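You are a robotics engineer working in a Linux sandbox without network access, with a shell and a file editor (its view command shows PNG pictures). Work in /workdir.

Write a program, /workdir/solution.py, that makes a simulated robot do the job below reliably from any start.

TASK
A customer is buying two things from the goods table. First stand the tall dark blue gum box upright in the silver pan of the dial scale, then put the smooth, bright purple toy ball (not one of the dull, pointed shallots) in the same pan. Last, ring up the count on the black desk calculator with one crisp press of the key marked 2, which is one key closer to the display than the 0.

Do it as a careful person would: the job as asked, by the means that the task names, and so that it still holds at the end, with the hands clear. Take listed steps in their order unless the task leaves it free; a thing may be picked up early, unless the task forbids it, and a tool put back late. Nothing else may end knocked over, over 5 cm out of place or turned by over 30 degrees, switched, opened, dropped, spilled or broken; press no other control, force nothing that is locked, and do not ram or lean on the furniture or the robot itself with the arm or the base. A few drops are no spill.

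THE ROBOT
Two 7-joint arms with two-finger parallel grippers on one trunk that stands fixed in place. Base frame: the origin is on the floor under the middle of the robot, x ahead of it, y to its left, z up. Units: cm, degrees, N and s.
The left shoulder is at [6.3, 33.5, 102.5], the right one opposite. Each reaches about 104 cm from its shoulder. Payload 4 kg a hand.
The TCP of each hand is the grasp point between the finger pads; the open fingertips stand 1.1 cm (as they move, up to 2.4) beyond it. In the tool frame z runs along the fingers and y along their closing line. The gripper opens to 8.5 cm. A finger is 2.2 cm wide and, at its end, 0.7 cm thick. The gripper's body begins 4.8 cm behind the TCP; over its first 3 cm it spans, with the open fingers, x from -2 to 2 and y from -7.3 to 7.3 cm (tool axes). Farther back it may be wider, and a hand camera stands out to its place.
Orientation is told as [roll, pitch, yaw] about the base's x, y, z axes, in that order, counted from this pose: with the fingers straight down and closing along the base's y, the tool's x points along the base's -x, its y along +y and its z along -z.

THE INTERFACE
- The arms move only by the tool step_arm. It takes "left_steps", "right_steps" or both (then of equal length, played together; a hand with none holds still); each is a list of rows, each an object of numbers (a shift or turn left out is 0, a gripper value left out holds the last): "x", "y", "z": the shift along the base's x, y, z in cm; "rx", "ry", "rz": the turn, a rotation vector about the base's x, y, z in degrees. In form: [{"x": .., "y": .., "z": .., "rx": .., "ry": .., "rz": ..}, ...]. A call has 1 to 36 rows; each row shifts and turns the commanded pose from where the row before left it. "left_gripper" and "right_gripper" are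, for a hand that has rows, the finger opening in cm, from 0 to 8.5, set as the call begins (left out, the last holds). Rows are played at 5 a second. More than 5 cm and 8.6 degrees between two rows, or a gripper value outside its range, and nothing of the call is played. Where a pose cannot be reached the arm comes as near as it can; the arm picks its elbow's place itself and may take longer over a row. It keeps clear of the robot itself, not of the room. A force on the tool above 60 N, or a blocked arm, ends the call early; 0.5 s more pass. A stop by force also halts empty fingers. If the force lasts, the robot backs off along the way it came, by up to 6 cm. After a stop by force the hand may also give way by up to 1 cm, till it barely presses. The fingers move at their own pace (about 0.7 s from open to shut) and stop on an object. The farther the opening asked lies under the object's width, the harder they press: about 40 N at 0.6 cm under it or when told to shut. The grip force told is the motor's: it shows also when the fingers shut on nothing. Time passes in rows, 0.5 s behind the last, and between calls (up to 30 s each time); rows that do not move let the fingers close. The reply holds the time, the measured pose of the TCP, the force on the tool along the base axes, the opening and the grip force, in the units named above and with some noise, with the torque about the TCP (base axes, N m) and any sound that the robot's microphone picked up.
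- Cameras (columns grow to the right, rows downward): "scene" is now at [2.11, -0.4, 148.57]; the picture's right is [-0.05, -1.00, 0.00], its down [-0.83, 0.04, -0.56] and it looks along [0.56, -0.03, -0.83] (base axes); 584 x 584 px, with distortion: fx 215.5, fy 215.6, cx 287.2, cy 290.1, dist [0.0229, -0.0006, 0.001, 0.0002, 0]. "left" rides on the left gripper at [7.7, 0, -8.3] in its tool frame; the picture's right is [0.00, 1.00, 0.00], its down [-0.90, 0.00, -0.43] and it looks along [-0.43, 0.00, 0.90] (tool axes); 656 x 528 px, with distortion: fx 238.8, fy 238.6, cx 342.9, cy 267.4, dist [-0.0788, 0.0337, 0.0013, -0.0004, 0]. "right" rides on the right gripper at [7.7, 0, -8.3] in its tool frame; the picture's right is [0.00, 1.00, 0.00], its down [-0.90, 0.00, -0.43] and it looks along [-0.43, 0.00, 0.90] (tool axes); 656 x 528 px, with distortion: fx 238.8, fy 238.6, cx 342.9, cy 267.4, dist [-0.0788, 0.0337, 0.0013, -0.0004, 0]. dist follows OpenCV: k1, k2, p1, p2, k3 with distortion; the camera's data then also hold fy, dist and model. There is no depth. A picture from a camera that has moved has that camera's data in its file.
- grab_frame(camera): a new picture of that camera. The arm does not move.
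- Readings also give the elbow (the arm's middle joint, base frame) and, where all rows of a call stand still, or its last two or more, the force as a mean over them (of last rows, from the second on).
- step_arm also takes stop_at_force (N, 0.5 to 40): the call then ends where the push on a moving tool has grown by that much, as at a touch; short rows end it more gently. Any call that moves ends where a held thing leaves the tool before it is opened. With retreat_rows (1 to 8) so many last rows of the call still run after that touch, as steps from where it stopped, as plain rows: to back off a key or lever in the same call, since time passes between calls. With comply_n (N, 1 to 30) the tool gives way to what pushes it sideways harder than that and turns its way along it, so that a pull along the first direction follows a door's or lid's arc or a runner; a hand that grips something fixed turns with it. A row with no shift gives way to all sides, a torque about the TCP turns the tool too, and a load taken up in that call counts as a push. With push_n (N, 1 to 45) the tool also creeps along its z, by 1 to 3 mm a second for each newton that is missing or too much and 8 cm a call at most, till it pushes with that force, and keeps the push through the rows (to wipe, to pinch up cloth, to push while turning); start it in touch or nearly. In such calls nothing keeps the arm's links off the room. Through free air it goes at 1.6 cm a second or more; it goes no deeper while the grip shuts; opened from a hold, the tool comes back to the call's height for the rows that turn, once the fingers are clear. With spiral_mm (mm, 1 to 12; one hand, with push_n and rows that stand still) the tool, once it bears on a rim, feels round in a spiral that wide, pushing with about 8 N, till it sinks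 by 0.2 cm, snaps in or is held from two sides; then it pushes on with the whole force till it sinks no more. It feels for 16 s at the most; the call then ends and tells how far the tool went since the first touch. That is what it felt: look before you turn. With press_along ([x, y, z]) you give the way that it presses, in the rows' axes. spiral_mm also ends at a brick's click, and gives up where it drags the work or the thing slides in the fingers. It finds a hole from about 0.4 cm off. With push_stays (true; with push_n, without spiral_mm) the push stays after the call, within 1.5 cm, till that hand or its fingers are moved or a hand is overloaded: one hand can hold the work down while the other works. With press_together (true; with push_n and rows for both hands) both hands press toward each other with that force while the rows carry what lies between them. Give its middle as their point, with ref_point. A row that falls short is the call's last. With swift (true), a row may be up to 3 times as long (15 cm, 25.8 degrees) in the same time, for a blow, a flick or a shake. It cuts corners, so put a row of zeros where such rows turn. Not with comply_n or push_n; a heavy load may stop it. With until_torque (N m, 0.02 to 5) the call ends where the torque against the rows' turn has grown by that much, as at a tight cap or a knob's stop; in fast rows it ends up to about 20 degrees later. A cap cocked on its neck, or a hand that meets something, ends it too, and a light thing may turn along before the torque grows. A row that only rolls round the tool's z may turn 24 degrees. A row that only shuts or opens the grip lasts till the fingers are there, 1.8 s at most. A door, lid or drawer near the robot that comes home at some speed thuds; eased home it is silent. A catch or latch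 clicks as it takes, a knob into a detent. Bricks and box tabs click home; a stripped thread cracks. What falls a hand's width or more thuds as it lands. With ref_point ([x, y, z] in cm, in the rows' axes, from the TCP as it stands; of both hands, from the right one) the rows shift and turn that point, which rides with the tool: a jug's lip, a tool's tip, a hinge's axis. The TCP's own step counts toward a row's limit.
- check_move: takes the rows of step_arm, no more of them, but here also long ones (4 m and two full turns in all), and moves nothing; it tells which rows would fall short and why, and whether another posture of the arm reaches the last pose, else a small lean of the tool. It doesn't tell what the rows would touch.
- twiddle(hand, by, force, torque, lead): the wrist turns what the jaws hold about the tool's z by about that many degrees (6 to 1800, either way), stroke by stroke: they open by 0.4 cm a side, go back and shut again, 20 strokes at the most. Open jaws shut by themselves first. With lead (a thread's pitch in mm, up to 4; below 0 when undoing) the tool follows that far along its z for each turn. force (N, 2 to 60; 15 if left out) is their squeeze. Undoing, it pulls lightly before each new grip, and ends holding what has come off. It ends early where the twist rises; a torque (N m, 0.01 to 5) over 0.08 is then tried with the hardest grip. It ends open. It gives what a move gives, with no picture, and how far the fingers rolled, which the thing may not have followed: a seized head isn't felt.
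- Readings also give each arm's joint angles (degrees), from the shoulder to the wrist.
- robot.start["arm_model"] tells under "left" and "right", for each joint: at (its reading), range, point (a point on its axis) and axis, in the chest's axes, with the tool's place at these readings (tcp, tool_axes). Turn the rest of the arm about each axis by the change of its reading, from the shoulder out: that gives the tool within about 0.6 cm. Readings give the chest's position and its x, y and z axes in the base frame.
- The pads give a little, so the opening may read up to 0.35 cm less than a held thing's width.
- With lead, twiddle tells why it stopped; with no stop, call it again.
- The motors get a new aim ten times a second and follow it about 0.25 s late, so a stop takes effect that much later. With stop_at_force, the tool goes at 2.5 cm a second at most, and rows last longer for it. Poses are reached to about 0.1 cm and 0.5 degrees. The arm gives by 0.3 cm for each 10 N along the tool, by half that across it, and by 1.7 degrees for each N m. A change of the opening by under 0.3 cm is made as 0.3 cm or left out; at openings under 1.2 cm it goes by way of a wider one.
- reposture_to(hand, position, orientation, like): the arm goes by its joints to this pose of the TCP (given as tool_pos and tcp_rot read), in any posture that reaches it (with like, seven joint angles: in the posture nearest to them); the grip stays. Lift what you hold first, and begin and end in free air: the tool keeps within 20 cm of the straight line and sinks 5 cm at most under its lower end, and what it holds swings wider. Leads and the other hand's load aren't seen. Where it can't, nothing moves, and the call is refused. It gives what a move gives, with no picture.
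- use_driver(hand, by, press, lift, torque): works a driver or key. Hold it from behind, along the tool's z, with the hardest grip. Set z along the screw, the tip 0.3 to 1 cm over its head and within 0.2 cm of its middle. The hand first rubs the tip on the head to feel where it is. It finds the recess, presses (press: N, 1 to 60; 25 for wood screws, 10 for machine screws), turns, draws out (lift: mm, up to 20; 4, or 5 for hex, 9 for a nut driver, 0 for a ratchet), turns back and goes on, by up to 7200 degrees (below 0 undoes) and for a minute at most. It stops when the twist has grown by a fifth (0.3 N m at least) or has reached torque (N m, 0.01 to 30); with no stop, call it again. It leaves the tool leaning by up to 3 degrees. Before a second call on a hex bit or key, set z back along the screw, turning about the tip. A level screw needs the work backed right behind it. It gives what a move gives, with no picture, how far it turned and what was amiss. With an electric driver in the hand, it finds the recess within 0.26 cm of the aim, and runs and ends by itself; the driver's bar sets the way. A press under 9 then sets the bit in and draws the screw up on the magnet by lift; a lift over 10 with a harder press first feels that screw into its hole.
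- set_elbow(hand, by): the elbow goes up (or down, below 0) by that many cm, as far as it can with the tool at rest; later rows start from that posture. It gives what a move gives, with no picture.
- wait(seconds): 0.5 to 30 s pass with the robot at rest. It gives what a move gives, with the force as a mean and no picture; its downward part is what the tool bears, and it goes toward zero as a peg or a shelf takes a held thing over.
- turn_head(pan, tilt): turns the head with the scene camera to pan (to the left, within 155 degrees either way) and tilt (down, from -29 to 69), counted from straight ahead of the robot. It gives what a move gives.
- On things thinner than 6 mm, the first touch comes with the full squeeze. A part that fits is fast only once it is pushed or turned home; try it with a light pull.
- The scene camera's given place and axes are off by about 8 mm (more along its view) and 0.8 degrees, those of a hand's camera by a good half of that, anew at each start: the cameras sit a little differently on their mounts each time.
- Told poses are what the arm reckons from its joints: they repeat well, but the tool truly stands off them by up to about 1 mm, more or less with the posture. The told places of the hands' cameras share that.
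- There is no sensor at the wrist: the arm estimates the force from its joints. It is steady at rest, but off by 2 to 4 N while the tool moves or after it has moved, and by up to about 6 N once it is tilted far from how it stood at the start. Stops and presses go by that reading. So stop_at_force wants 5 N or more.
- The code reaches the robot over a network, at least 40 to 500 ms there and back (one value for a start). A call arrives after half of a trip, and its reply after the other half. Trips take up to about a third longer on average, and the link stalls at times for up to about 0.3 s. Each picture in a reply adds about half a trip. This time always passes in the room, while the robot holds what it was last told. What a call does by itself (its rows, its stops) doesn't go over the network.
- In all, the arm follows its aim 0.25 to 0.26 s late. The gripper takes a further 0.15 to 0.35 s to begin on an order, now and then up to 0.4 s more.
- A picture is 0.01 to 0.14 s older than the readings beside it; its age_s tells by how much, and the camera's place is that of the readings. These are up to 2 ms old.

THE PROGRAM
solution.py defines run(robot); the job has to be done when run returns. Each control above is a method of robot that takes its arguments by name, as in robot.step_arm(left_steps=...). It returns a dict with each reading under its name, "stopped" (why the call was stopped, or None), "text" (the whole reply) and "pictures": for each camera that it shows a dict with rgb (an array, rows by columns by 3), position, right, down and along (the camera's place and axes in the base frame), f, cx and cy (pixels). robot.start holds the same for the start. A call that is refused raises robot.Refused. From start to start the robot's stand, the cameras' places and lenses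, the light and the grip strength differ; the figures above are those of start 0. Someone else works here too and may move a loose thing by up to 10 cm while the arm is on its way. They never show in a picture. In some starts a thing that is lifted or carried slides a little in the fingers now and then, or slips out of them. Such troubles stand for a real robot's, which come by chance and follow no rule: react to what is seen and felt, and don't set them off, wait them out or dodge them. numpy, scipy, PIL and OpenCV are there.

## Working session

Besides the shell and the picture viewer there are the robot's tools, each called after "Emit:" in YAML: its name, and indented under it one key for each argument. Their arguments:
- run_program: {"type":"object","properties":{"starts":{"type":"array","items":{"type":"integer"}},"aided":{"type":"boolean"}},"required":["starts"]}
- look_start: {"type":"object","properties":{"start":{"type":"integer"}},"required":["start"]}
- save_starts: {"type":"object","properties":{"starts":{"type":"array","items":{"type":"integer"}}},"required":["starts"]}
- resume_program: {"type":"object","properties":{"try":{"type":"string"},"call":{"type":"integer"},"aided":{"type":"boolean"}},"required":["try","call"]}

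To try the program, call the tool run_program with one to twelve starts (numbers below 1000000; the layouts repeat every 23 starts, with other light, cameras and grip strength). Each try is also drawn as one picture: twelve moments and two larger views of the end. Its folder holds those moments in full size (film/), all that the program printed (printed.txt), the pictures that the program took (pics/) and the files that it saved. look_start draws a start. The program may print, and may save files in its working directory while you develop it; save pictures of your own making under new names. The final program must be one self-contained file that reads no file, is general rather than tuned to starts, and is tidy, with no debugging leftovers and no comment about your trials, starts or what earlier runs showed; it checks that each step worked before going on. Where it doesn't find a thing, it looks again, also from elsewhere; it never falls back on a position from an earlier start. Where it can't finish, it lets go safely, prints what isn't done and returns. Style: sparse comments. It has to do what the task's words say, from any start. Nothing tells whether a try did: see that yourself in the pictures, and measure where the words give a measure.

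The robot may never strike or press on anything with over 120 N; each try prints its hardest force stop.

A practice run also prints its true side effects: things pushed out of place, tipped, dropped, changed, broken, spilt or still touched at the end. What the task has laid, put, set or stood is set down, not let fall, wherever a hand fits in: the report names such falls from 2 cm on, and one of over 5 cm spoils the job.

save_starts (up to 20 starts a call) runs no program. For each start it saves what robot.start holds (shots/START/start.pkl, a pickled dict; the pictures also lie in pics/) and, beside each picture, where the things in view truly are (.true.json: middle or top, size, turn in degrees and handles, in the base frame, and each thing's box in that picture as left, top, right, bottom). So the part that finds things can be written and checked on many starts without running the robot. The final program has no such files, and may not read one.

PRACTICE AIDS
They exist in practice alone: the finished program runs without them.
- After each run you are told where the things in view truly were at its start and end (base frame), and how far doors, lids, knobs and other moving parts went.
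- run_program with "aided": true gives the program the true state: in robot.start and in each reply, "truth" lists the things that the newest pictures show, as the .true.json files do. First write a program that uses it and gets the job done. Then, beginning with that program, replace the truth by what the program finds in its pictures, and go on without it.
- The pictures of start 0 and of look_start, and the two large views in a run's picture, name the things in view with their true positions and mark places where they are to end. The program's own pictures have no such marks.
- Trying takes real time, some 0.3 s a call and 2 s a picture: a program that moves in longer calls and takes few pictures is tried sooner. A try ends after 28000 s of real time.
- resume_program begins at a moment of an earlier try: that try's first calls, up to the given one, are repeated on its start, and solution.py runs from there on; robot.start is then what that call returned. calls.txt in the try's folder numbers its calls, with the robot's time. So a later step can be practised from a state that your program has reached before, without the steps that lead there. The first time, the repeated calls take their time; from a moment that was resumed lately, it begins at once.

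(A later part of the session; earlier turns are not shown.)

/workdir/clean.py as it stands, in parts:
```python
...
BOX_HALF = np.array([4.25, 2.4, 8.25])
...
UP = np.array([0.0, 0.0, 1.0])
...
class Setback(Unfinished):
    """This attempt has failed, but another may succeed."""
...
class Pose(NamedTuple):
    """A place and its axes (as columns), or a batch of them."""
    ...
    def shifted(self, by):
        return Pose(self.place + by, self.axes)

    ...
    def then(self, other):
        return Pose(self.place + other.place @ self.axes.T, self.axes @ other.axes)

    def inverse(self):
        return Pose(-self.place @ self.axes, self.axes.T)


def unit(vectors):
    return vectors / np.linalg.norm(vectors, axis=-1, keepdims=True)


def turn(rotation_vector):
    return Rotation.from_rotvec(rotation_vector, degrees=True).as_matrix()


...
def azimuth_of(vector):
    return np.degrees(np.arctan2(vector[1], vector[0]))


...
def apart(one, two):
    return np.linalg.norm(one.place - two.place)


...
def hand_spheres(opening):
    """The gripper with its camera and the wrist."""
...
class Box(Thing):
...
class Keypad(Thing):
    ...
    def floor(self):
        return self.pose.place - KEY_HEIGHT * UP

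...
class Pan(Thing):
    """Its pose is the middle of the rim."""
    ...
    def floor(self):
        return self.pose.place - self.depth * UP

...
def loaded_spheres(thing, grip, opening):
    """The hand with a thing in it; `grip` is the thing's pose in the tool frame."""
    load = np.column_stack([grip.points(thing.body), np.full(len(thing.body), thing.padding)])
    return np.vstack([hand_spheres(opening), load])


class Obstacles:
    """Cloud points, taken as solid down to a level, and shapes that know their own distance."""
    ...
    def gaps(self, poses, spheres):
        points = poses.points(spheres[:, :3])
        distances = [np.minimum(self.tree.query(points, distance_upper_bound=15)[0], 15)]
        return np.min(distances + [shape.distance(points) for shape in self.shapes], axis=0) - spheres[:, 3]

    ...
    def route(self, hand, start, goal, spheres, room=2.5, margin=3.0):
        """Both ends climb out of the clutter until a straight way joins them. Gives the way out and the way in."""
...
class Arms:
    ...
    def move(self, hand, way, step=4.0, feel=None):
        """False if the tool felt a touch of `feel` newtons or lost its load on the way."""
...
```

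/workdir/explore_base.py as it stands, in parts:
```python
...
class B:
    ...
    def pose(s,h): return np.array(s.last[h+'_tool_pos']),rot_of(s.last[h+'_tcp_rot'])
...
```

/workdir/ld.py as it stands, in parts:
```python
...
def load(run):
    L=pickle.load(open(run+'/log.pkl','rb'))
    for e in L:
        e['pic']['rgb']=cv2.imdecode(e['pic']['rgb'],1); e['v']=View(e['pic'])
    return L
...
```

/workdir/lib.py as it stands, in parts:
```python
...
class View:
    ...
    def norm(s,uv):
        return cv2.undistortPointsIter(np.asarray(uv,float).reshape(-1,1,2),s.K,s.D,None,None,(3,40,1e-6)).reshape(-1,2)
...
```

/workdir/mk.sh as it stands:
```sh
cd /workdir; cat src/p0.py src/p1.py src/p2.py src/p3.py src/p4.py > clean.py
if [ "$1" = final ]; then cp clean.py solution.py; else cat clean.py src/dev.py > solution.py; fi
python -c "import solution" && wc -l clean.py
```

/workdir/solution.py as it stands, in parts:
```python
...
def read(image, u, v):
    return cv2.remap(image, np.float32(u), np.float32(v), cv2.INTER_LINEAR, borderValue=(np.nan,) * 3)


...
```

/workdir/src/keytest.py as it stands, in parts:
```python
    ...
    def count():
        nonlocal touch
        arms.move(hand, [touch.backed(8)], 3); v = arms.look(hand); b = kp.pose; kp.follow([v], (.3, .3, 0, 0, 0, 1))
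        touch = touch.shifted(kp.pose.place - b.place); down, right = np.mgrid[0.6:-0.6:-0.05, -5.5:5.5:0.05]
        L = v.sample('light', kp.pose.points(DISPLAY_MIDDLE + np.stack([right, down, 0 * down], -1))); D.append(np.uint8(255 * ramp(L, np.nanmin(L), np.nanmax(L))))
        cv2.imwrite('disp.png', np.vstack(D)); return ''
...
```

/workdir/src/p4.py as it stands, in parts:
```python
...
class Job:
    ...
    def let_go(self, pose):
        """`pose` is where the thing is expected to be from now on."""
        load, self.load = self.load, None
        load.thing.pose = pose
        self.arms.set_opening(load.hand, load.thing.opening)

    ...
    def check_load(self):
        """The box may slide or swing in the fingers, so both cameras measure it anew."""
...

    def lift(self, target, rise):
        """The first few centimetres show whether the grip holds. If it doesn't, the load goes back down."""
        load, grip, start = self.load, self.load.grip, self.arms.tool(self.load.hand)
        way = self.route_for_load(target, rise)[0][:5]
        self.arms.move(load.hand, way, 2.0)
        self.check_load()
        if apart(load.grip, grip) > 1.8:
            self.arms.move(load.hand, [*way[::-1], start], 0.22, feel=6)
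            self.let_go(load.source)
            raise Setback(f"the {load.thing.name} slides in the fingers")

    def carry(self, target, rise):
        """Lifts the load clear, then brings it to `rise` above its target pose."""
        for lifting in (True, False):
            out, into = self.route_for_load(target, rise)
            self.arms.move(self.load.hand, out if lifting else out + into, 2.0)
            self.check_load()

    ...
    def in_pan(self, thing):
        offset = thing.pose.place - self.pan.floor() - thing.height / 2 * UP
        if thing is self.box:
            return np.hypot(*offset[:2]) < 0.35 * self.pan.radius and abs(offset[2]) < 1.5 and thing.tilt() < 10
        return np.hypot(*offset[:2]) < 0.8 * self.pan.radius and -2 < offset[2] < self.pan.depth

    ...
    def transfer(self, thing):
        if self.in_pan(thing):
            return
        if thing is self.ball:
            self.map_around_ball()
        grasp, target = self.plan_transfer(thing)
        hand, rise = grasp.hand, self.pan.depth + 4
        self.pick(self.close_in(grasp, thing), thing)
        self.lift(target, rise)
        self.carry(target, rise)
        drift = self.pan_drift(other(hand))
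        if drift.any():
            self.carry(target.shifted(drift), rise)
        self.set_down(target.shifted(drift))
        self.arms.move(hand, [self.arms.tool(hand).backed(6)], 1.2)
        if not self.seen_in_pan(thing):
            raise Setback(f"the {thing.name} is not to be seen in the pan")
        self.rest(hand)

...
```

View /workdir/v/d040.png

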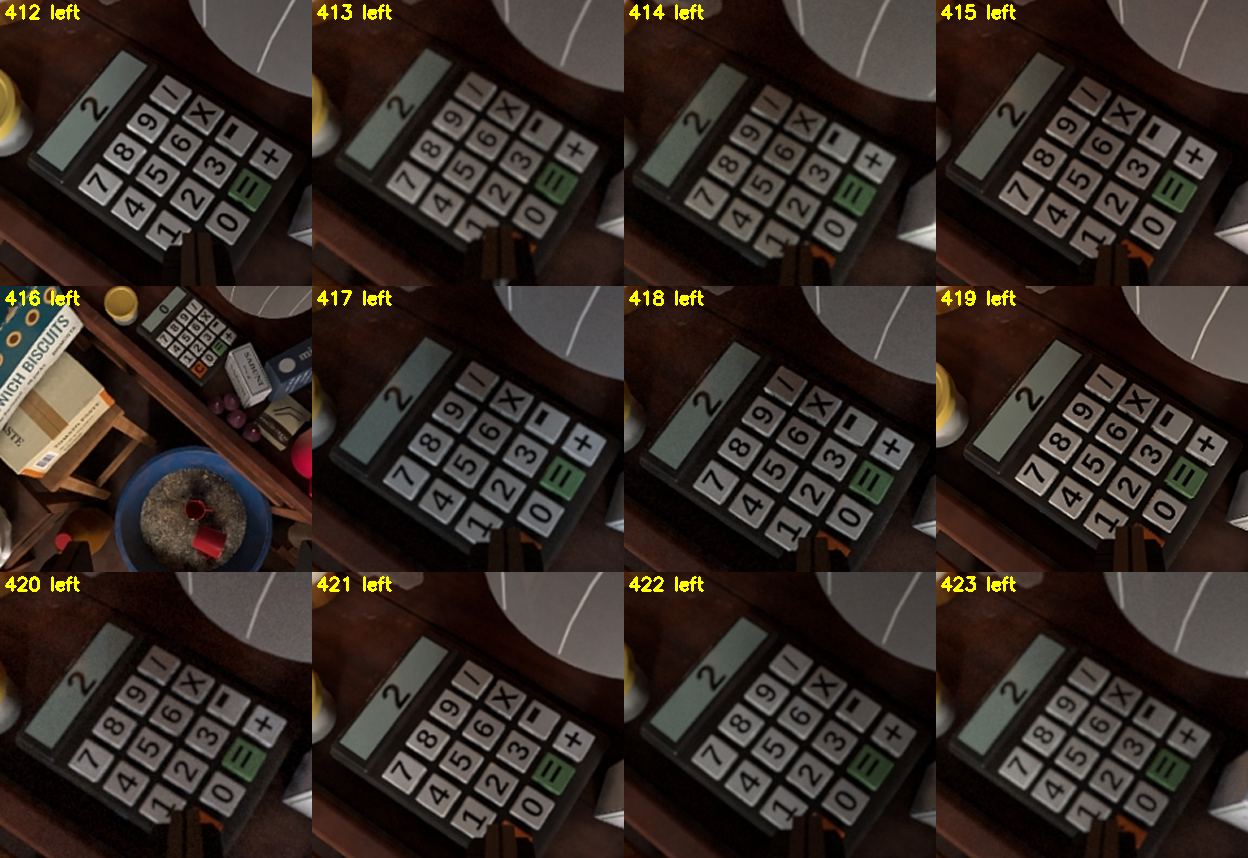

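```bash
cd /workdir && cat > sl2.py <<'E'
import sys,glob,re,numpy as np
rows=[]
for d in sorted(glob.glob('runs/0[1-9]*_*')):
    try: L=open(d+'/out.txt').read().split('\n')
    except: continue
    sq=re.search(r'SQUEEZE = (\S+)',open(d+'/solution.py').read())
    prev=None; st=0
    for l in L:
        m=re.match(r'  m l (\d+) \[(.*?)\] \[(.*?)\] (\S+) (\S+) t (\S+)(.*)',l)
        if m:
            tool=np.array(m[2].split(),float); g=float(m[4]); F=float(m[5])
            if prev is not None and prev>6.5 and 4.5<g<5 and tool[2]<78: st=1; t0,F0,g0=tool,F,g
            elif st==1:
                st=2; t1,F1,g1,n=tool,F,g,m[1]
                if g<4.55: rows.append((d[5:8]+'_'+d[14:],sq and sq[1],F0,F1,g0,n,(t1-t0).round(1),99)); st=0
            prev=g
        m=re.match(r'F Box 2 (\S+) \[(.*?)\] tilt (\d+)',l)
        if m and st==2:
            rows.append((d[5:8]+'_'+d[14:],sq and sq[1],F0,F1,g0,n,(t1-t0).round(1),round((t1-t0)[2]-(float(m[2].split()[2])-69.4),1))); st=0
print(len(rows))
for r in rows:
    if r[-1]>0.9: print(*r)
ok=np.array([r[2:5] for r in rows if r[-1]<=0.9])
print(len(ok),np.percentile(ok,[0,10,50,90,100],axis=0))
for r in rows[-22:]:
    if r[-1]<=0.9: print(*r)
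E
python sl2.py; grep -h "SQUEEZE =" runs/*/solution.py | sort | uniq -c
```

```text
111
019_52 0.38 16.4 16.8 4.72 23 [ 0.   0.  34.4] 1.1
024_107 0.38 17.6 16.9 4.72 25 [-1.1  1.3 37.2] 4.0
025_116 0.38 12.4 12.8 4.72 24 [-0.1 -0.7 35.7] 3.8
025_118 0.38 11.8 14.1 4.76 23 [ 0.5  0.  34.4] 4.8
030_107 0.38 17.7 18.0 4.72 5 [-0.5  0.9  7.3] 8.3
036_316 0.38 16.0 16.7 4.74 5 [-0.5  0.   7.3] 3.8
037_318 0.38 12.2 12.4 4.74 5 [-0.3  0.4  7.3] 3.2
038_360 0.38 11.9 11.3 4.73 5 [-0.7  1.2  7.2] 7.3
041_416 0.38 14.1 17.3 4.72 5 [-0.8  1.3  7. ] 2.7
102 [[10.1  10.1   4.67]
 [11.5  11.31  4.71]
 [14.1  13.9   4.72]
 [17.79 17.89  4.74]
 [21.5  20.9   4.77]]
036_315 0.38 10.7 10.9 4.72 5 [-0.3  0.4  7.4] -0.2
036_316 0.38 16.1 16.0 4.74 5 [-0.8  1.3  7.1] -0.1
037_317 0.38 11.5 11.9 4.72 5 [-0.8  1.5  7.3] 0.2
037_318 0.38 12.7 12.2 4.77 5 [-0.4  1.3  6.9] 0.0
037_319 0.38 13.2 13.7 4.73 5 [-0.7  0.7  7.2] 0.0
037_320 0.38 17.3 17.1 4.72 5 [-0.5  0.   7.2] -0.1
037_323 0.38 18.6 18.1 4.71 5 [-0.9  1.4  7.2] -0.1
037_332 0.38 11.8 11.7 4.74 5 [-0.8  1.9  7.1] 0.0
037_337 0.38 14.1 14.2 4.72 5 [-0.5 -0.8  7.1] -0.1
038_321 0.38 15.9 15.6 4.73 5 [-0.8  0.8  7.2] -0.1
038_322 0.38 17.8 18.1 4.69 5 [-0.6  0.1  7.4] -0.1
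038_329 0.38 16.0 15.2 4.73 5 [-0.2  0.4  7.3] -0.1
038_351 0.38 12.7 12.3 4.73 5 [-0.5  1.5  7.2] -0.2
038_355 0.38 14.1 14.2 4.73 5 [-0.4  0.7  7.2] -0.1
038_360 0.38 12.6 12.3 4.73 5 [-0.5  0.9  7.1] 0.0
041_415 0.38 17.1 16.7 4.72 5 [-0.8  1.4  7.2] -0.2
041_416 0.38 16.3 16.6 4.72 5 [-1.1  1.6  7.1] 0.0
041_420 0.38 14.3 14.6 4.72 5 [-0.2  1.3  6.8] -0.2
    140 SQUEEZE = 0.38  # cm under a thing's width: it holds, and doesn't crush a carton
```

```bash
cd /workdir && python - <<'E'
import pickle,cv2,numpy as np
rec=pickle.load(open('runs/041_start416/rec.pkl','rb'))
ims=[]
for i in range(51,59):
    n,kw,r=rec[i]
    t=[t for t in r.get('truth',[]) if 'gum' in t['name']]
    print(i,n,r.get('left_ft_force'),r.get('left_wrist_torque'),list(r['pictures']),t and (t[0]['centre'],t[0].get('tilt')), [ [round(v,1) for v in list(x.values())[:3]] for x in kw.get('left_steps',[])[:5]] if i==54 else '')
    for c,p in r['pictures'].items():
        if n=='grab_frame': ims.append(cv2.imdecode(p['rgb'],1)[...,::-1])
print(rec[54][2]['text'][:900])
cv2.imwrite('v/a.png',np.hstack([im[:420,100:580] for im in ims]))
E
```

```text
51 grab_frame None None ['left'] ([82.3, -2.1, 69.7], 0) 
52 step_arm [0.5, 2.1, 0.3] [-0.28, 0.33, 0.03] [] ([82.3, -2.1, 69.7], 0) 
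53 step_arm [0.2, 2.8, 0.3] [-0.53, 0.18, 0.03] [] ([82.3, -2.1, 69.8], 0) 
54 step_arm [-0.6, 2.1, -4.5] [-0.48, 0.07, -0.05] [] ([81.6, -0.9, 74.0], 0) [[-0.3, 0.4, 1.4], [0.0, 0.5, 1.4], [-0.3, 0.4, 1.4], [-0.3, 0.4, 1.4], [0.0, -0.5, 1.4]]
55 grab_frame None None ['left'] ([81.6, -0.9, 74.0], 0) 
56 grab_frame None None ['right'] ([81.6, -0.9, 74.0], 0) 
57 step_arm [-0.6, 0.3, 0.9] [-0.11, 0.16, 0.21] [] ([82.2, -1.3, 69.8], 0) 
58 step_arm [-0.4, 0.7, 1.7] [-0.12, 0.42, 0.2] [] ([82.2, -1.3, 69.7], 0) 
clock: 111.1
left_tool_pos: [78.94, 1.76, 79.37]
left_tcp_rot: [0.0, 55.9, 136.9]
left_ft_force: [-0.6, 2.1, -4.5]
left_wrist_torque: [-0.48, 0.07, -0.05]
left_grip_width: 4.72
left_grip_force: 17.3
left_joint angles: [-7.7, 71.7, -42.9, 80.2, -1.3, -8.9, 52.4]
left_elbow: [45.31, 38.99, 116.09]
right_tool_pos: [48.02, -47.99, 108.97]
right_tcp_rot: [-0.3, 62.0, -131.8]
right_ft_force: [1.5, -0.4, -1.4]
right_wrist_torque: [0.31, -0.18, 0.23]
right_grip_width: 8.52
right_grip_force: 0.1
right_joint angles: [-88.1, 31.6, -47.8, 99.5, -42.6, 68.5, 112.5]
right_elbow: [6.0, -54.69, 138.61]
left joints allow a turn about the tool's z of: [320.0, -360.0]
chest position: [0.0, 0.01, 102.48]
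chest axes: [[1.0, 0.0, -0.0001], [0.0, 1.0, 0.0], [0.0001, 0.0, 1.0]]
head pan, tilt: [-10.5, 48.0]
```

View /workdir/v/a.png

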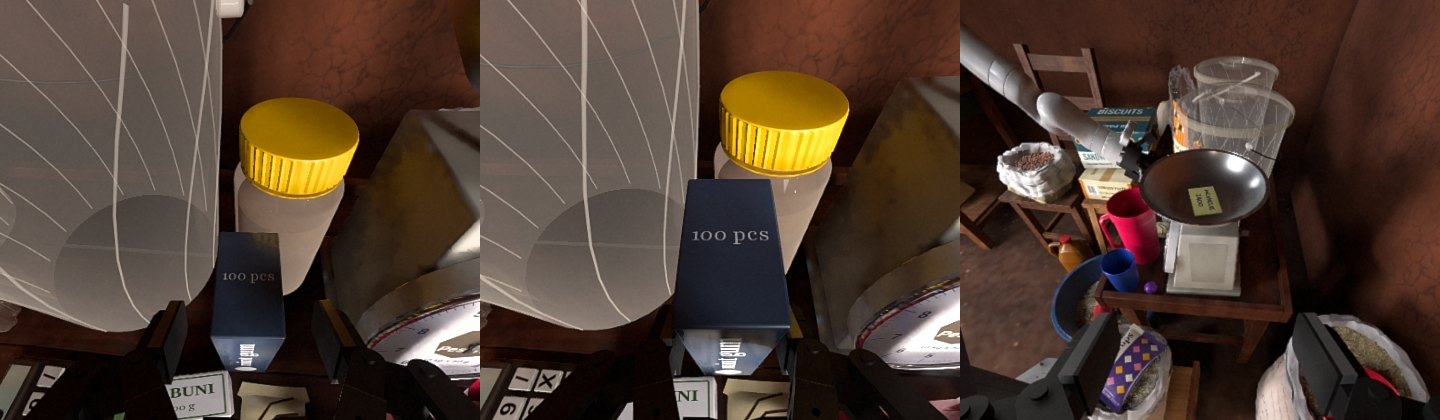

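```bash
cd /workdir && cat > solution.py <<'E'
def run(robot):
    def show(tag, r):
        t = [t for t in robot.grab_frame(camera="left")["truth"] if "gum" in t["name"]]
        print(tag, r["clock"], r["left_tool_pos"], r["left_ft_force"], r["left_grip_width"], r["left_grip_force"], t and (t[0]["centre"], t[0].get("tilt")), (r["stopped"] or "")[:90])
    r = robot.step_arm(left_steps=[dict(x=x, y=y, z=1.4) for x, y in ((-.3, .4), (0, .5), (-.3, .4), (-.3, .4), (0, -.5))])
    show("same", r)
E
```

```text
(no output)
```

Emit:
resume_program:
  try: "041_start416"
  call: 53
  aided: true

```text
start 416: the program ran to its end; ended at 111 s after 2 calls; force stops 0; side effects: gum box is still touched; picture: runs/042_start416/film.png
truly, at the start (base frame, cm): mint gum box middle [82.3, -2.1, 69.7], turned -133.0 degrees; scale pan middle [72.9, -19.8, 89.7], turned -135.0 degrees; toy ball middle [57.4, -15.2, 63.2], turned -137.0 degrees; calculator two key middle [85.5, 18.6, 63.4], slid to -0.0 (shut 0.0, open 0.2)
truly, at the end (base frame, cm): mint gum box middle [81.4, -0.9, 74.0], turned -134.0 degrees; scale pan middle [72.9, -19.8, 89.7], turned -135.0 degrees; toy ball middle [57.4, -15.2, 63.2], turned -137.0 degrees; calculator two key middle [85.5, 18.6, 63.4], slid to -0.0 (shut 0.0, open 0.2); soap carton middle [80.5, 7.9, 65.0], turned -132.0 degrees; ginger jar lid middle [87.7, -12.1, 81.6], turned -137.0 degrees; vanilla sugar pouch middle [72.6, 2.8, 62.3]; jug middle [62.2, -1.4, 71.4], turned -25.0 degrees; ginger jar middle [87.7, -12.1, 72.1], turned -137.0 degrees; scale needle middle [67.1, -12.9, 74.3], turned to -0.1 degrees (shut -60.0, open 420.0); shallot middle [75.6, 11.2, 62.9], turned 73.0 degrees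; shallot middle [69.0, 9.9, 63.1], turned 3.0 degrees; shallot middle [71.7, 12.5, 63.0], turned -67.0 degrees; calculator equals key middle [85.3, 14.6, 63.4], slid to -0.0 (shut 0.0, open 0.2); shallot middle [74.5, 15.0, 62.9], turned -137.0 degrees; calculator zero key middle [83.4, 16.7, 63.4], slid to -0.0 (shut 0.0, open 0.2)
truly, parts that move: calculator two key slides from 0 (shut) to 2 (open) mm: -0 at the start, -0 to -0 on the way, -0 at the end; scale needle turns from -60 (shut) to 420 (open) degrees: -0.1 at the start, -0.1 to -0.1 on the way, -0.1 at the end; calculator clear key slides from 0 (shut) to 2 (open) mm: -0 at the start, -0 to -0 on the way, -0 at the end; calculator zero key slides from 0 (shut) to 2 (open) mm: -0 at the start, -0 to -0 on the way, -0 at the end; calculator plus key slides from 0 (shut) to 2 (open) mm: -0 at the start, -0 to -0 on the way, -0 at the end; calculator equals key slides from 0 (shut) to 2 (open) mm: -0 at the start, -0 to -0 on the way, -0 at the end
same 109.9 [78.85, 1.66, 79.35] [0.3, 2.8, -2.1] 4.72 14.4 ([81.4, -0.9, 74.0], 0)
```

```bash
cd /workdir && cat > solution.py <<'E'
def run(robot):
    def show(tag, r):
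        t = [t for t in robot.grab_frame(camera="left")["truth"] if "gum" in t["name"]]
        print(tag, r["clock"], r["left_tool_pos"], r["left_ft_force"], r["left_grip_width"], r["left_grip_force"], t and (t[0]["centre"], t[0].get("tilt")), (r["stopped"] or "")[:90])
    for k in range(8):
        show("slow", robot.step_arm(left_steps=[dict(z=0.3, x=-0.03, y=0.03)] * 4, stop_at_force=8))
E
```

```text
(no output)
```

Emit:
resume_program:
  try: "041_start416"
  call: 53
  aided: true

```text
start 416: the program ran to its end; ended at 126 s after 16 calls; force stops 0; side effects: gum box is still touched; picture: runs/043_start416/film.png
truly, at the start (base frame, cm): mint gum box middle [82.3, -2.1, 69.7], turned -133.0 degrees; scale pan middle [72.9, -19.8, 89.7], turned -135.0 degrees; toy ball middle [57.4, -15.2, 63.2], turned -137.0 degrees; calculator two key middle [85.5, 18.6, 63.4], slid to -0.0 (shut 0.0, open 0.2)
truly, at the end (base frame, cm): mint gum box middle [81.4, -1.1, 79.3], turned -133.0 degrees; scale pan middle [72.9, -19.8, 89.7], turned -135.0 degrees; toy ball middle [57.4, -15.2, 63.2], turned -137.0 degrees; calculator two key middle [85.5, 18.6, 63.4], slid to -0.0 (shut 0.0, open 0.2); ginger jar lid middle [87.7, -12.1, 81.6], turned -137.0 degrees; soap carton middle [80.7, 7.4, 65.0], turned -127.0 degrees; jug middle [62.2, -1.4, 71.4], turned -25.0 degrees; ginger jar middle [87.7, -12.1, 72.1], turned -137.0 degrees; scale needle middle [67.1, -12.9, 74.3], turned to -0.1 degrees (shut -60.0, open 420.0); vanilla sugar pouch middle [72.6, 2.8, 62.3]; shallot middle [75.6, 11.2, 62.9], turned 73.0 degrees; scale platform middle [72.9, -19.8, 86.2], slid to -0.0 (shut -0.2, open 1.6); price card middle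 [72.9, -19.8, 87.4], its own corners [[72.8, -14.5, 87.3], [68.2, -22.2, 87.3], [73.1, -25.1, 87.3], [77.7, -17.4, 87.3]], 100% lying open; shallot middle [69.0, 9.9, 63.1], turned 3.0 degrees; shallot middle [71.7, 12.5, 63.0], turned -67.0 degrees; calculator equals key middle [85.3, 14.6, 63.4], slid to -0.0 (shut 0.0, open 0.2)
truly, parts that move: calculator two key slides from 0 (shut) to 2 (open) mm: -0 at the start, -0 to -0 on the way, -0 at the end; calculator minus key slides from 0 (shut) to 2 (open) mm: -0 at the start, -0 to -0 on the way, -0 at the end; calculator three key slides from 0 (shut) to 2 (open) mm: -0 at the start, -0 to -0 on the way, -0 at the end; calculator times key slides from 0 (shut) to 2 (open) mm: -0 at the start, -0 to -0 on the way, -0 at the end; calculator plus key slides from 0 (shut) to 2 (open) mm: -0 at the start, -0 to -0 on the way, -0 at the end; scale needle turns from -60 (shut) to 420 (open) degrees: -0.1 at the start, -0.1 to -0.1 on the way, -0.1 at the end; scale platform slides from -2 (shut) to 16 (open) mm: -0 at the start, -0 to -0 on the way, -0 at the end; calculator equals key slides from 0 (shut) to 2 (open) mm: -0 at the start, -0 to -0 on the way, -0 at the end
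slow 109.2 [79.6, 0.53, 73.53] [-0.4, 2.8, -4.4] 4.72 14.0 ([82.2, -2.0, 71.0], 0) 
slow 111.5 [79.53, 0.65, 74.77] [-0.5, 3.0, -4.2] 4.72 14.0 ([82.1, -1.9, 72.2], 0) 
slow 113.8 [79.38, 0.78, 75.91] [-0.1, 2.2, -2.0] 4.72 14.3 ([82.0, -1.7, 73.3], 0) 
slow 116.1 [79.28, 0.9, 77.11] [-2.1, 2.3, -2.5] 4.72 13.8 ([81.9, -1.6, 74.5], 0) 
slow 118.4 [79.16, 1.09, 78.4] [-1.8, 1.4, -2.1] 4.72 14.3 ([81.7, -1.5, 75.8], 0) 
slow 120.6 [79.07, 1.18, 79.57] [-0.4, 0.5, -1.0] 4.72 13.7 ([81.7, -1.3, 77.0], 0) 
slow 122.9 [78.86, 1.32, 80.78] [-1.3, 1.7, -1.3] 4.72 14.1 ([81.5, -1.2, 78.2], 0) 
slow 125.2 [78.78, 1.4, 81.97] [-0.6, 2.2, -2.1] 4.72 14.3 ([81.4, -1.1, 79.3], 0)
```

```bash
cd /workdir && cat > solution.py <<'E'
def run(robot):
    def show(tag, r):
        t = [t for t in robot.grab_frame(camera="left")["truth"] if "gum" in t["name"] or "soap" in t["name"]]
        print(tag, r["clock"], r["left_tool_pos"], r["left_ft_force"], r["left_grip_width"], r["left_grip_force"], [(x["centre"], x.get("tilt"), x.get("size")) for x in t], (r["stopped"] or "")[:90])
    show("straight", robot.step_arm(left_steps=[dict(z=1.4, x=-0.14, y=0.14)] * 5))
E
```

```text
(no output)
```

Emit:
resume_program:
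  try: "041_start416"
  call: 53
  aided: true

```text
start 416: the program ran to its end; ended at 110 s after 2 calls; force stops 0; side effects: gum box is still touched; picture: runs/044_start416/film.png
truly, at the start (base frame, cm): mint gum box middle [82.3, -2.1, 69.7], turned -133.0 degrees; scale pan middle [72.9, -19.8, 89.7], turned -135.0 degrees; toy ball middle [57.4, -15.2, 63.2], turned -137.0 degrees; calculator two key middle [85.5, 18.6, 63.4], slid to -0.0 (shut 0.0, open 0.2)
truly, at the end (base frame, cm): mint gum box middle [81.6, -1.4, 76.8], turned -133.0 degrees; scale pan middle [72.9, -19.8, 89.7], turned -135.0 degrees; toy ball middle [57.4, -15.2, 63.2], turned -137.0 degrees; calculator two key middle [85.5, 18.6, 63.4], slid to -0.0 (shut 0.0, open 0.2); soap carton middle [80.8, 7.4, 65.0], turned -126.0 degrees; ginger jar lid middle [87.7, -12.1, 81.6], turned -137.0 degrees; ginger jar middle [87.7, -12.1, 72.1], turned -137.0 degrees; vanilla sugar pouch middle [72.6, 2.8, 62.3]; jug middle [62.2, -1.4, 71.4], turned -25.0 degrees; scale needle middle [67.1, -12.9, 74.3], turned to -0.1 degrees (shut -60.0, open 420.0); shallot middle [75.6, 11.2, 62.9], turned 73.0 degrees; shallot middle [69.0, 9.9, 63.1], turned 3.0 degrees; shallot middle [71.7, 12.5, 63.0], turned -67.0 degrees; calculator equals key middle [85.3, 14.6, 63.4], slid to -0.0 (shut 0.0, open 0.2); shallot middle [74.5, 15.0, 62.9], turned -137.0 degrees; calculator zero key middle [83.4, 16.7, 63.4], slid to -0.0 (shut 0.0, open 0.2)
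truly, parts that move: calculator two key slides from 0 (shut) to 2 (open) mm: -0 at the start, -0 to -0 on the way, -0 at the end; calculator minus key slides from 0 (shut) to 2 (open) mm: -0 at the start, -0 to -0 on the way, -0 at the end; calculator three key slides from 0 (shut) to 2 (open) mm: -0 at the start, -0 to -0 on the way, -0 at the end; calculator times key slides from 0 (shut) to 2 (open) mm: -0 at the start, -0 to -0 on the way, -0 at the end; scale needle turns from -60 (shut) to 420 (open) degrees: -0.1 at the start, -0.1 to -0.1 on the way, -0.1 at the end; scale platform slides from -2 (shut) to 16 (open) mm: -0 at the start, -0 to -0 on the way, -0 at the end; calculator equals key slides from 0 (shut) to 2 (open) mm: -0 at the start, -0 to -0 on the way, -0 at the end; calculator zero key slides from 0 (shut) to 2 (open) mm: -0 at the start, -0 to -0 on the way, -0 at the end
straight 109.4 [79.0, 1.21, 79.36] [-0.3, 3.0, -2.9] 4.72 13.9 [([81.6, -1.4, 76.8], 0, [4.8, 8.5, 16.5]), ([80.8, 7.4, 65.0], 0, [9.0, 4.0, 7.0])]
```

```bash
cd /workdir && sh mk.sh final; cat > nd.py <<'E'
import sys,glob,pickle,numpy as np
for d in sorted(sum([glob.glob('runs/%s_*'%a) for a in sys.argv[1:]],[])):
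    try: rec=pickle.load(open(d+'/rec.pkl','rb'))
    except: continue
    if 'truth' not in rec[0][2]: continue
    last={}; ev=[]
    for i,(n,kw,r) in enumerate(rec):
        for t in r.get('truth',[]):
            nm=t['name']
            if 'centre' not in t or any(w in nm for w in ('gum','toy ball','needle')): continue
            c=np.array(t['centre']); 
            L=last.setdefault(nm,[])
            k=min(range(len(L)),key=lambda k:np.linalg.norm(L[k]-c),default=None)
            if k is None or np.linalg.norm(L[k]-c)>2.4: L.append(c); continue
            if np.linalg.norm(L[k]-c)>0.19: ev.append('%s@%d:%.1f'%(nm,i,np.linalg.norm(L[k]-c))); L[k]=c
    print(d[5:],ev)
E
python nd.py 041 03? 02? | tail -40; grep -h '^R 54' runs/0[2-4]*/out.txt | python -c "
import sys,re,numpy as np,collections
c=collections.Counter(); g=[]
for l in sys.stdin:
    m=re.search(r\"tilt (\d+)', '\[(.*?)\]', 'gap (\S+)'\",l)
    if m:
        w=np.array(m[2].split(),float); c[(m[1],round(np.hypot(*w[:2])*2)/2,w[2])]+=1; g.append(float(m[3]))
print(c,np.percentile(g,[0,10,50,90]))"
```

```text
1247 clean.py
021_start47 []
021_start50 ['soap carton@82:0.2']
021_start51 ['price card@107:0.6']
021_start56 []
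022_start47 []
022_start56 []
028_start107 ['soap carton@64:0.4']
028_start116 []
028_start118 []
041_start415 ['soap carton@54:0.3']
041_start416 ['soap carton@54:0.5', 'soap carton@110:0.5']
041_start420 ['soap carton@54:0.2']
Counter({('56', 1.0, np.float64(8.5)): 74, ('62', 1.0, np.float64(8.5)): 40, ('62', 4.0, np.float64(8.5)): 5, ('56', 1.0, np.float64(5.5)): 2, ('68', 1.0, np.float64(8.5)): 1}) [-0.51   0.21   0.535  0.828]
```

```bash
cd /workdir && export OMP_NUM_THREADS=1 OPENBLAS_NUM_THREADS=1 && cat > su.py <<'E'
import sys,glob,pickle,numpy as np
from clean import *
G=[]
for d in sorted(sum([glob.glob('runs/%s_*'%a) for a in sys.argv[1:]],[])):
    ms=sorted(glob.glob(d+'/map*.pkl'))
    if not ms: continue
    rec=pickle.load(open(d+'/rec.pkl','rb'))
    n,cloud,table,poses,rad,dep=pickle.load(open(ms[0],'rb'))
    r=[r for nm,kw,r in rec if 4.3<kw.get('left_gripper',0)<4.5][-1]
    A=Arms.__new__(Arms); A.readings=r; tool=A.tool('left')
    pan=Pan(); pan.pose=Pose(*poses[0]); pan.radius,pan.depth=rad,dep
    ahead=unit(tool.axes[:,2]*(1,1,0)); tilt=np.arccos(-tool.axes[2,2]); bite=2.3*np.sin(tilt)-1.95*np.cos(tilt)
    box=Box(); p=tool.place+(BOX_HALF[0]-bite)*ahead; p[2]=69.7; box.pose=Pose(p,turn(azimuth_of(ahead)*UP))
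    grip=tool.inverse().then(box.pose)
    ob=Obstacles(cloud[:n],table+0.7,[pan]); sp=loaded_spheres(box,grip,4.8); nh=len(hand_spheres(4.8))
    g=np.array([ob.gaps(tool.shifted(h*UP),sp) for h in (0,3,6,9,12,15)])
    G.append(np.r_[g[:,:nh].min(1),g[:,nh:].min(1)])
    goal=Pose(pan.floor()+BOX_HALF[2]*UP,box.pose.axes).then(grip.inverse()).shifted((dep+4)*UP)
    out,into=ob.route('left',tool.shifted(9*UP),goal,sp,1.2,3.5)
    if len(G)%4==0:
        print(d[5:],G[-1].round(1),len(out),'min %.1f'%min(ob.gaps(o,sp).min() for o in out),[((o.place-tool.place)@box.pose.axes).round(0).astype(int).tolist() for o in out[1::4]])
print(len(G)); print(np.percentile(G,[0,10,50],axis=0).round(1))
E
python su.py 031 032 036 037 038 041
```

```text
031_start302 [0.6 1.4 3.1 3.3 3.3 3.3 0.5 0.5 0.5 0.5 0.5 0.5] 19 min 1.5 [[-1, -1, 11], [-3, -1, 17], [-5, -1, 23], [-8, -1, 28], [-10, -1, 34]]
032_start305 [0.6 0.6 0.7 2.8 3.2 3.2 2.4 2.4 2.4 2.6 2.6 2.6] 18 min 2.6 [[-1, 0, 12], [-3, 0, 17], [-5, 0, 23], [-7, -1, 29], [-9, -1, 34]]
032_start309 [0.7 0.7 0.7 1.9 3.3 3.3 0.4 0.4 0.4 0.9 0.9 0.9] 18 min 1.3 [[-1, -1, 12], [-3, 0, 17], [-5, 0, 23], [-7, 1, 29], [-9, 1, 34]]
036_start312 [0.6 0.6 0.9 2.8 3.3 3.3 0.8 0.8 0.8 0.8 0.8 0.8] 18 min 1.3 [[-1, 0, 12], [-3, -1, 17], [-5, -1, 23], [-7, -1, 29], [-9, -1, 34]]
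036_start316 [0.4 0.4 0.5 2.6 4.2 4.2 1.1 1.1 1.1 1.1 1.1 1.1] 18 min 1.4 [[-1, 0, 12], [-3, 0, 17], [-5, -1, 23], [-7, -1, 29], [-9, -1, 34]]
037_start320 [0.7 0.7 0.8 2.8 3.5 3.5 0.6 0.6 0.6 0.6 0.6 0.6] 18 min 1.1 [[-1, -1, 12], [-3, 0, 17], [-5, 0, 23], [-7, 1, 29], [-9, 1, 34]]
038_start321 [0.8 0.8 0.8 2.7 3.5 3.5 0.8 0.8 0.8 0.8 0.8 0.8] 18 min 1.2 [[-1, 0, 12], [-3, -1, 17], [-5, -1, 23], [-7, -2, 29], [-9, -2, 34]]
038_start355 [0.4 0.4 0.4 1.9 3.3 3.3 0.7 0.7 0.7 0.7 0.7 0.7] 18 min 1.2 [[-1, 0, 12], [-3, 0, 17], [-5, 1, 23], [-7, 1, 29], [-9, 2, 34]]
041_start420 [0.5 0.5 0.9 2.7 4.5 5.1 2.4 2.4 2.4 2.7 2.9 2.9] 18 min 3.2 [[-1, 0, 12], [-3, 0, 17], [-5, -1, 23], [-7, -1, 29], [-9, -1, 34]]
36
[[0.4 0.4 0.4 1.8 3.1 3.1 0.2 0.2 0.3 0.3 0.3 0.3]
 [0.6 0.6 0.6 2.  3.2 3.2 0.5 0.4 0.4 0.5 0.5 0.5]
 [0.8 0.8 0.8 2.7 3.4 3.4 0.7 0.7 0.7 0.7 0.7 0.7]]
```

```bash
cd /workdir && python - <<'E'
s=open('src/p4.py').read()
a=s.index('    def lift(self, target, rise):'); b=s.index('    def carry(self, target, rise):')
s=s[:a]+'''    def lift_box(self):
        """Straight up, as the map lacks what stands right beside it. If it slides, it goes back down."""
        load, grip, start = self.load, self.load.grip, self.arms.tool(self.load.hand)
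        self.arms.move(load.hand, [start.shifted(9 * UP)], 0.5, feel=10)
        self.check_load()
        if apart(load.grip, grip) > 1.8:
            self.arms.move(load.hand, [start], 0.25, feel=6)
            self.let_go(load.source)
            raise Setback("the gum box slides in the fingers")

'''+s[b:]
old='        self.lift(target, rise)\n'
assert s.count(old)==1
s=s.replace(old,'        if thing is self.box:\n            self.lift_box()\n')
open('src/p4.py','w').write(s)
E
sh mk.sh
```

```text
1247 clean.py
```

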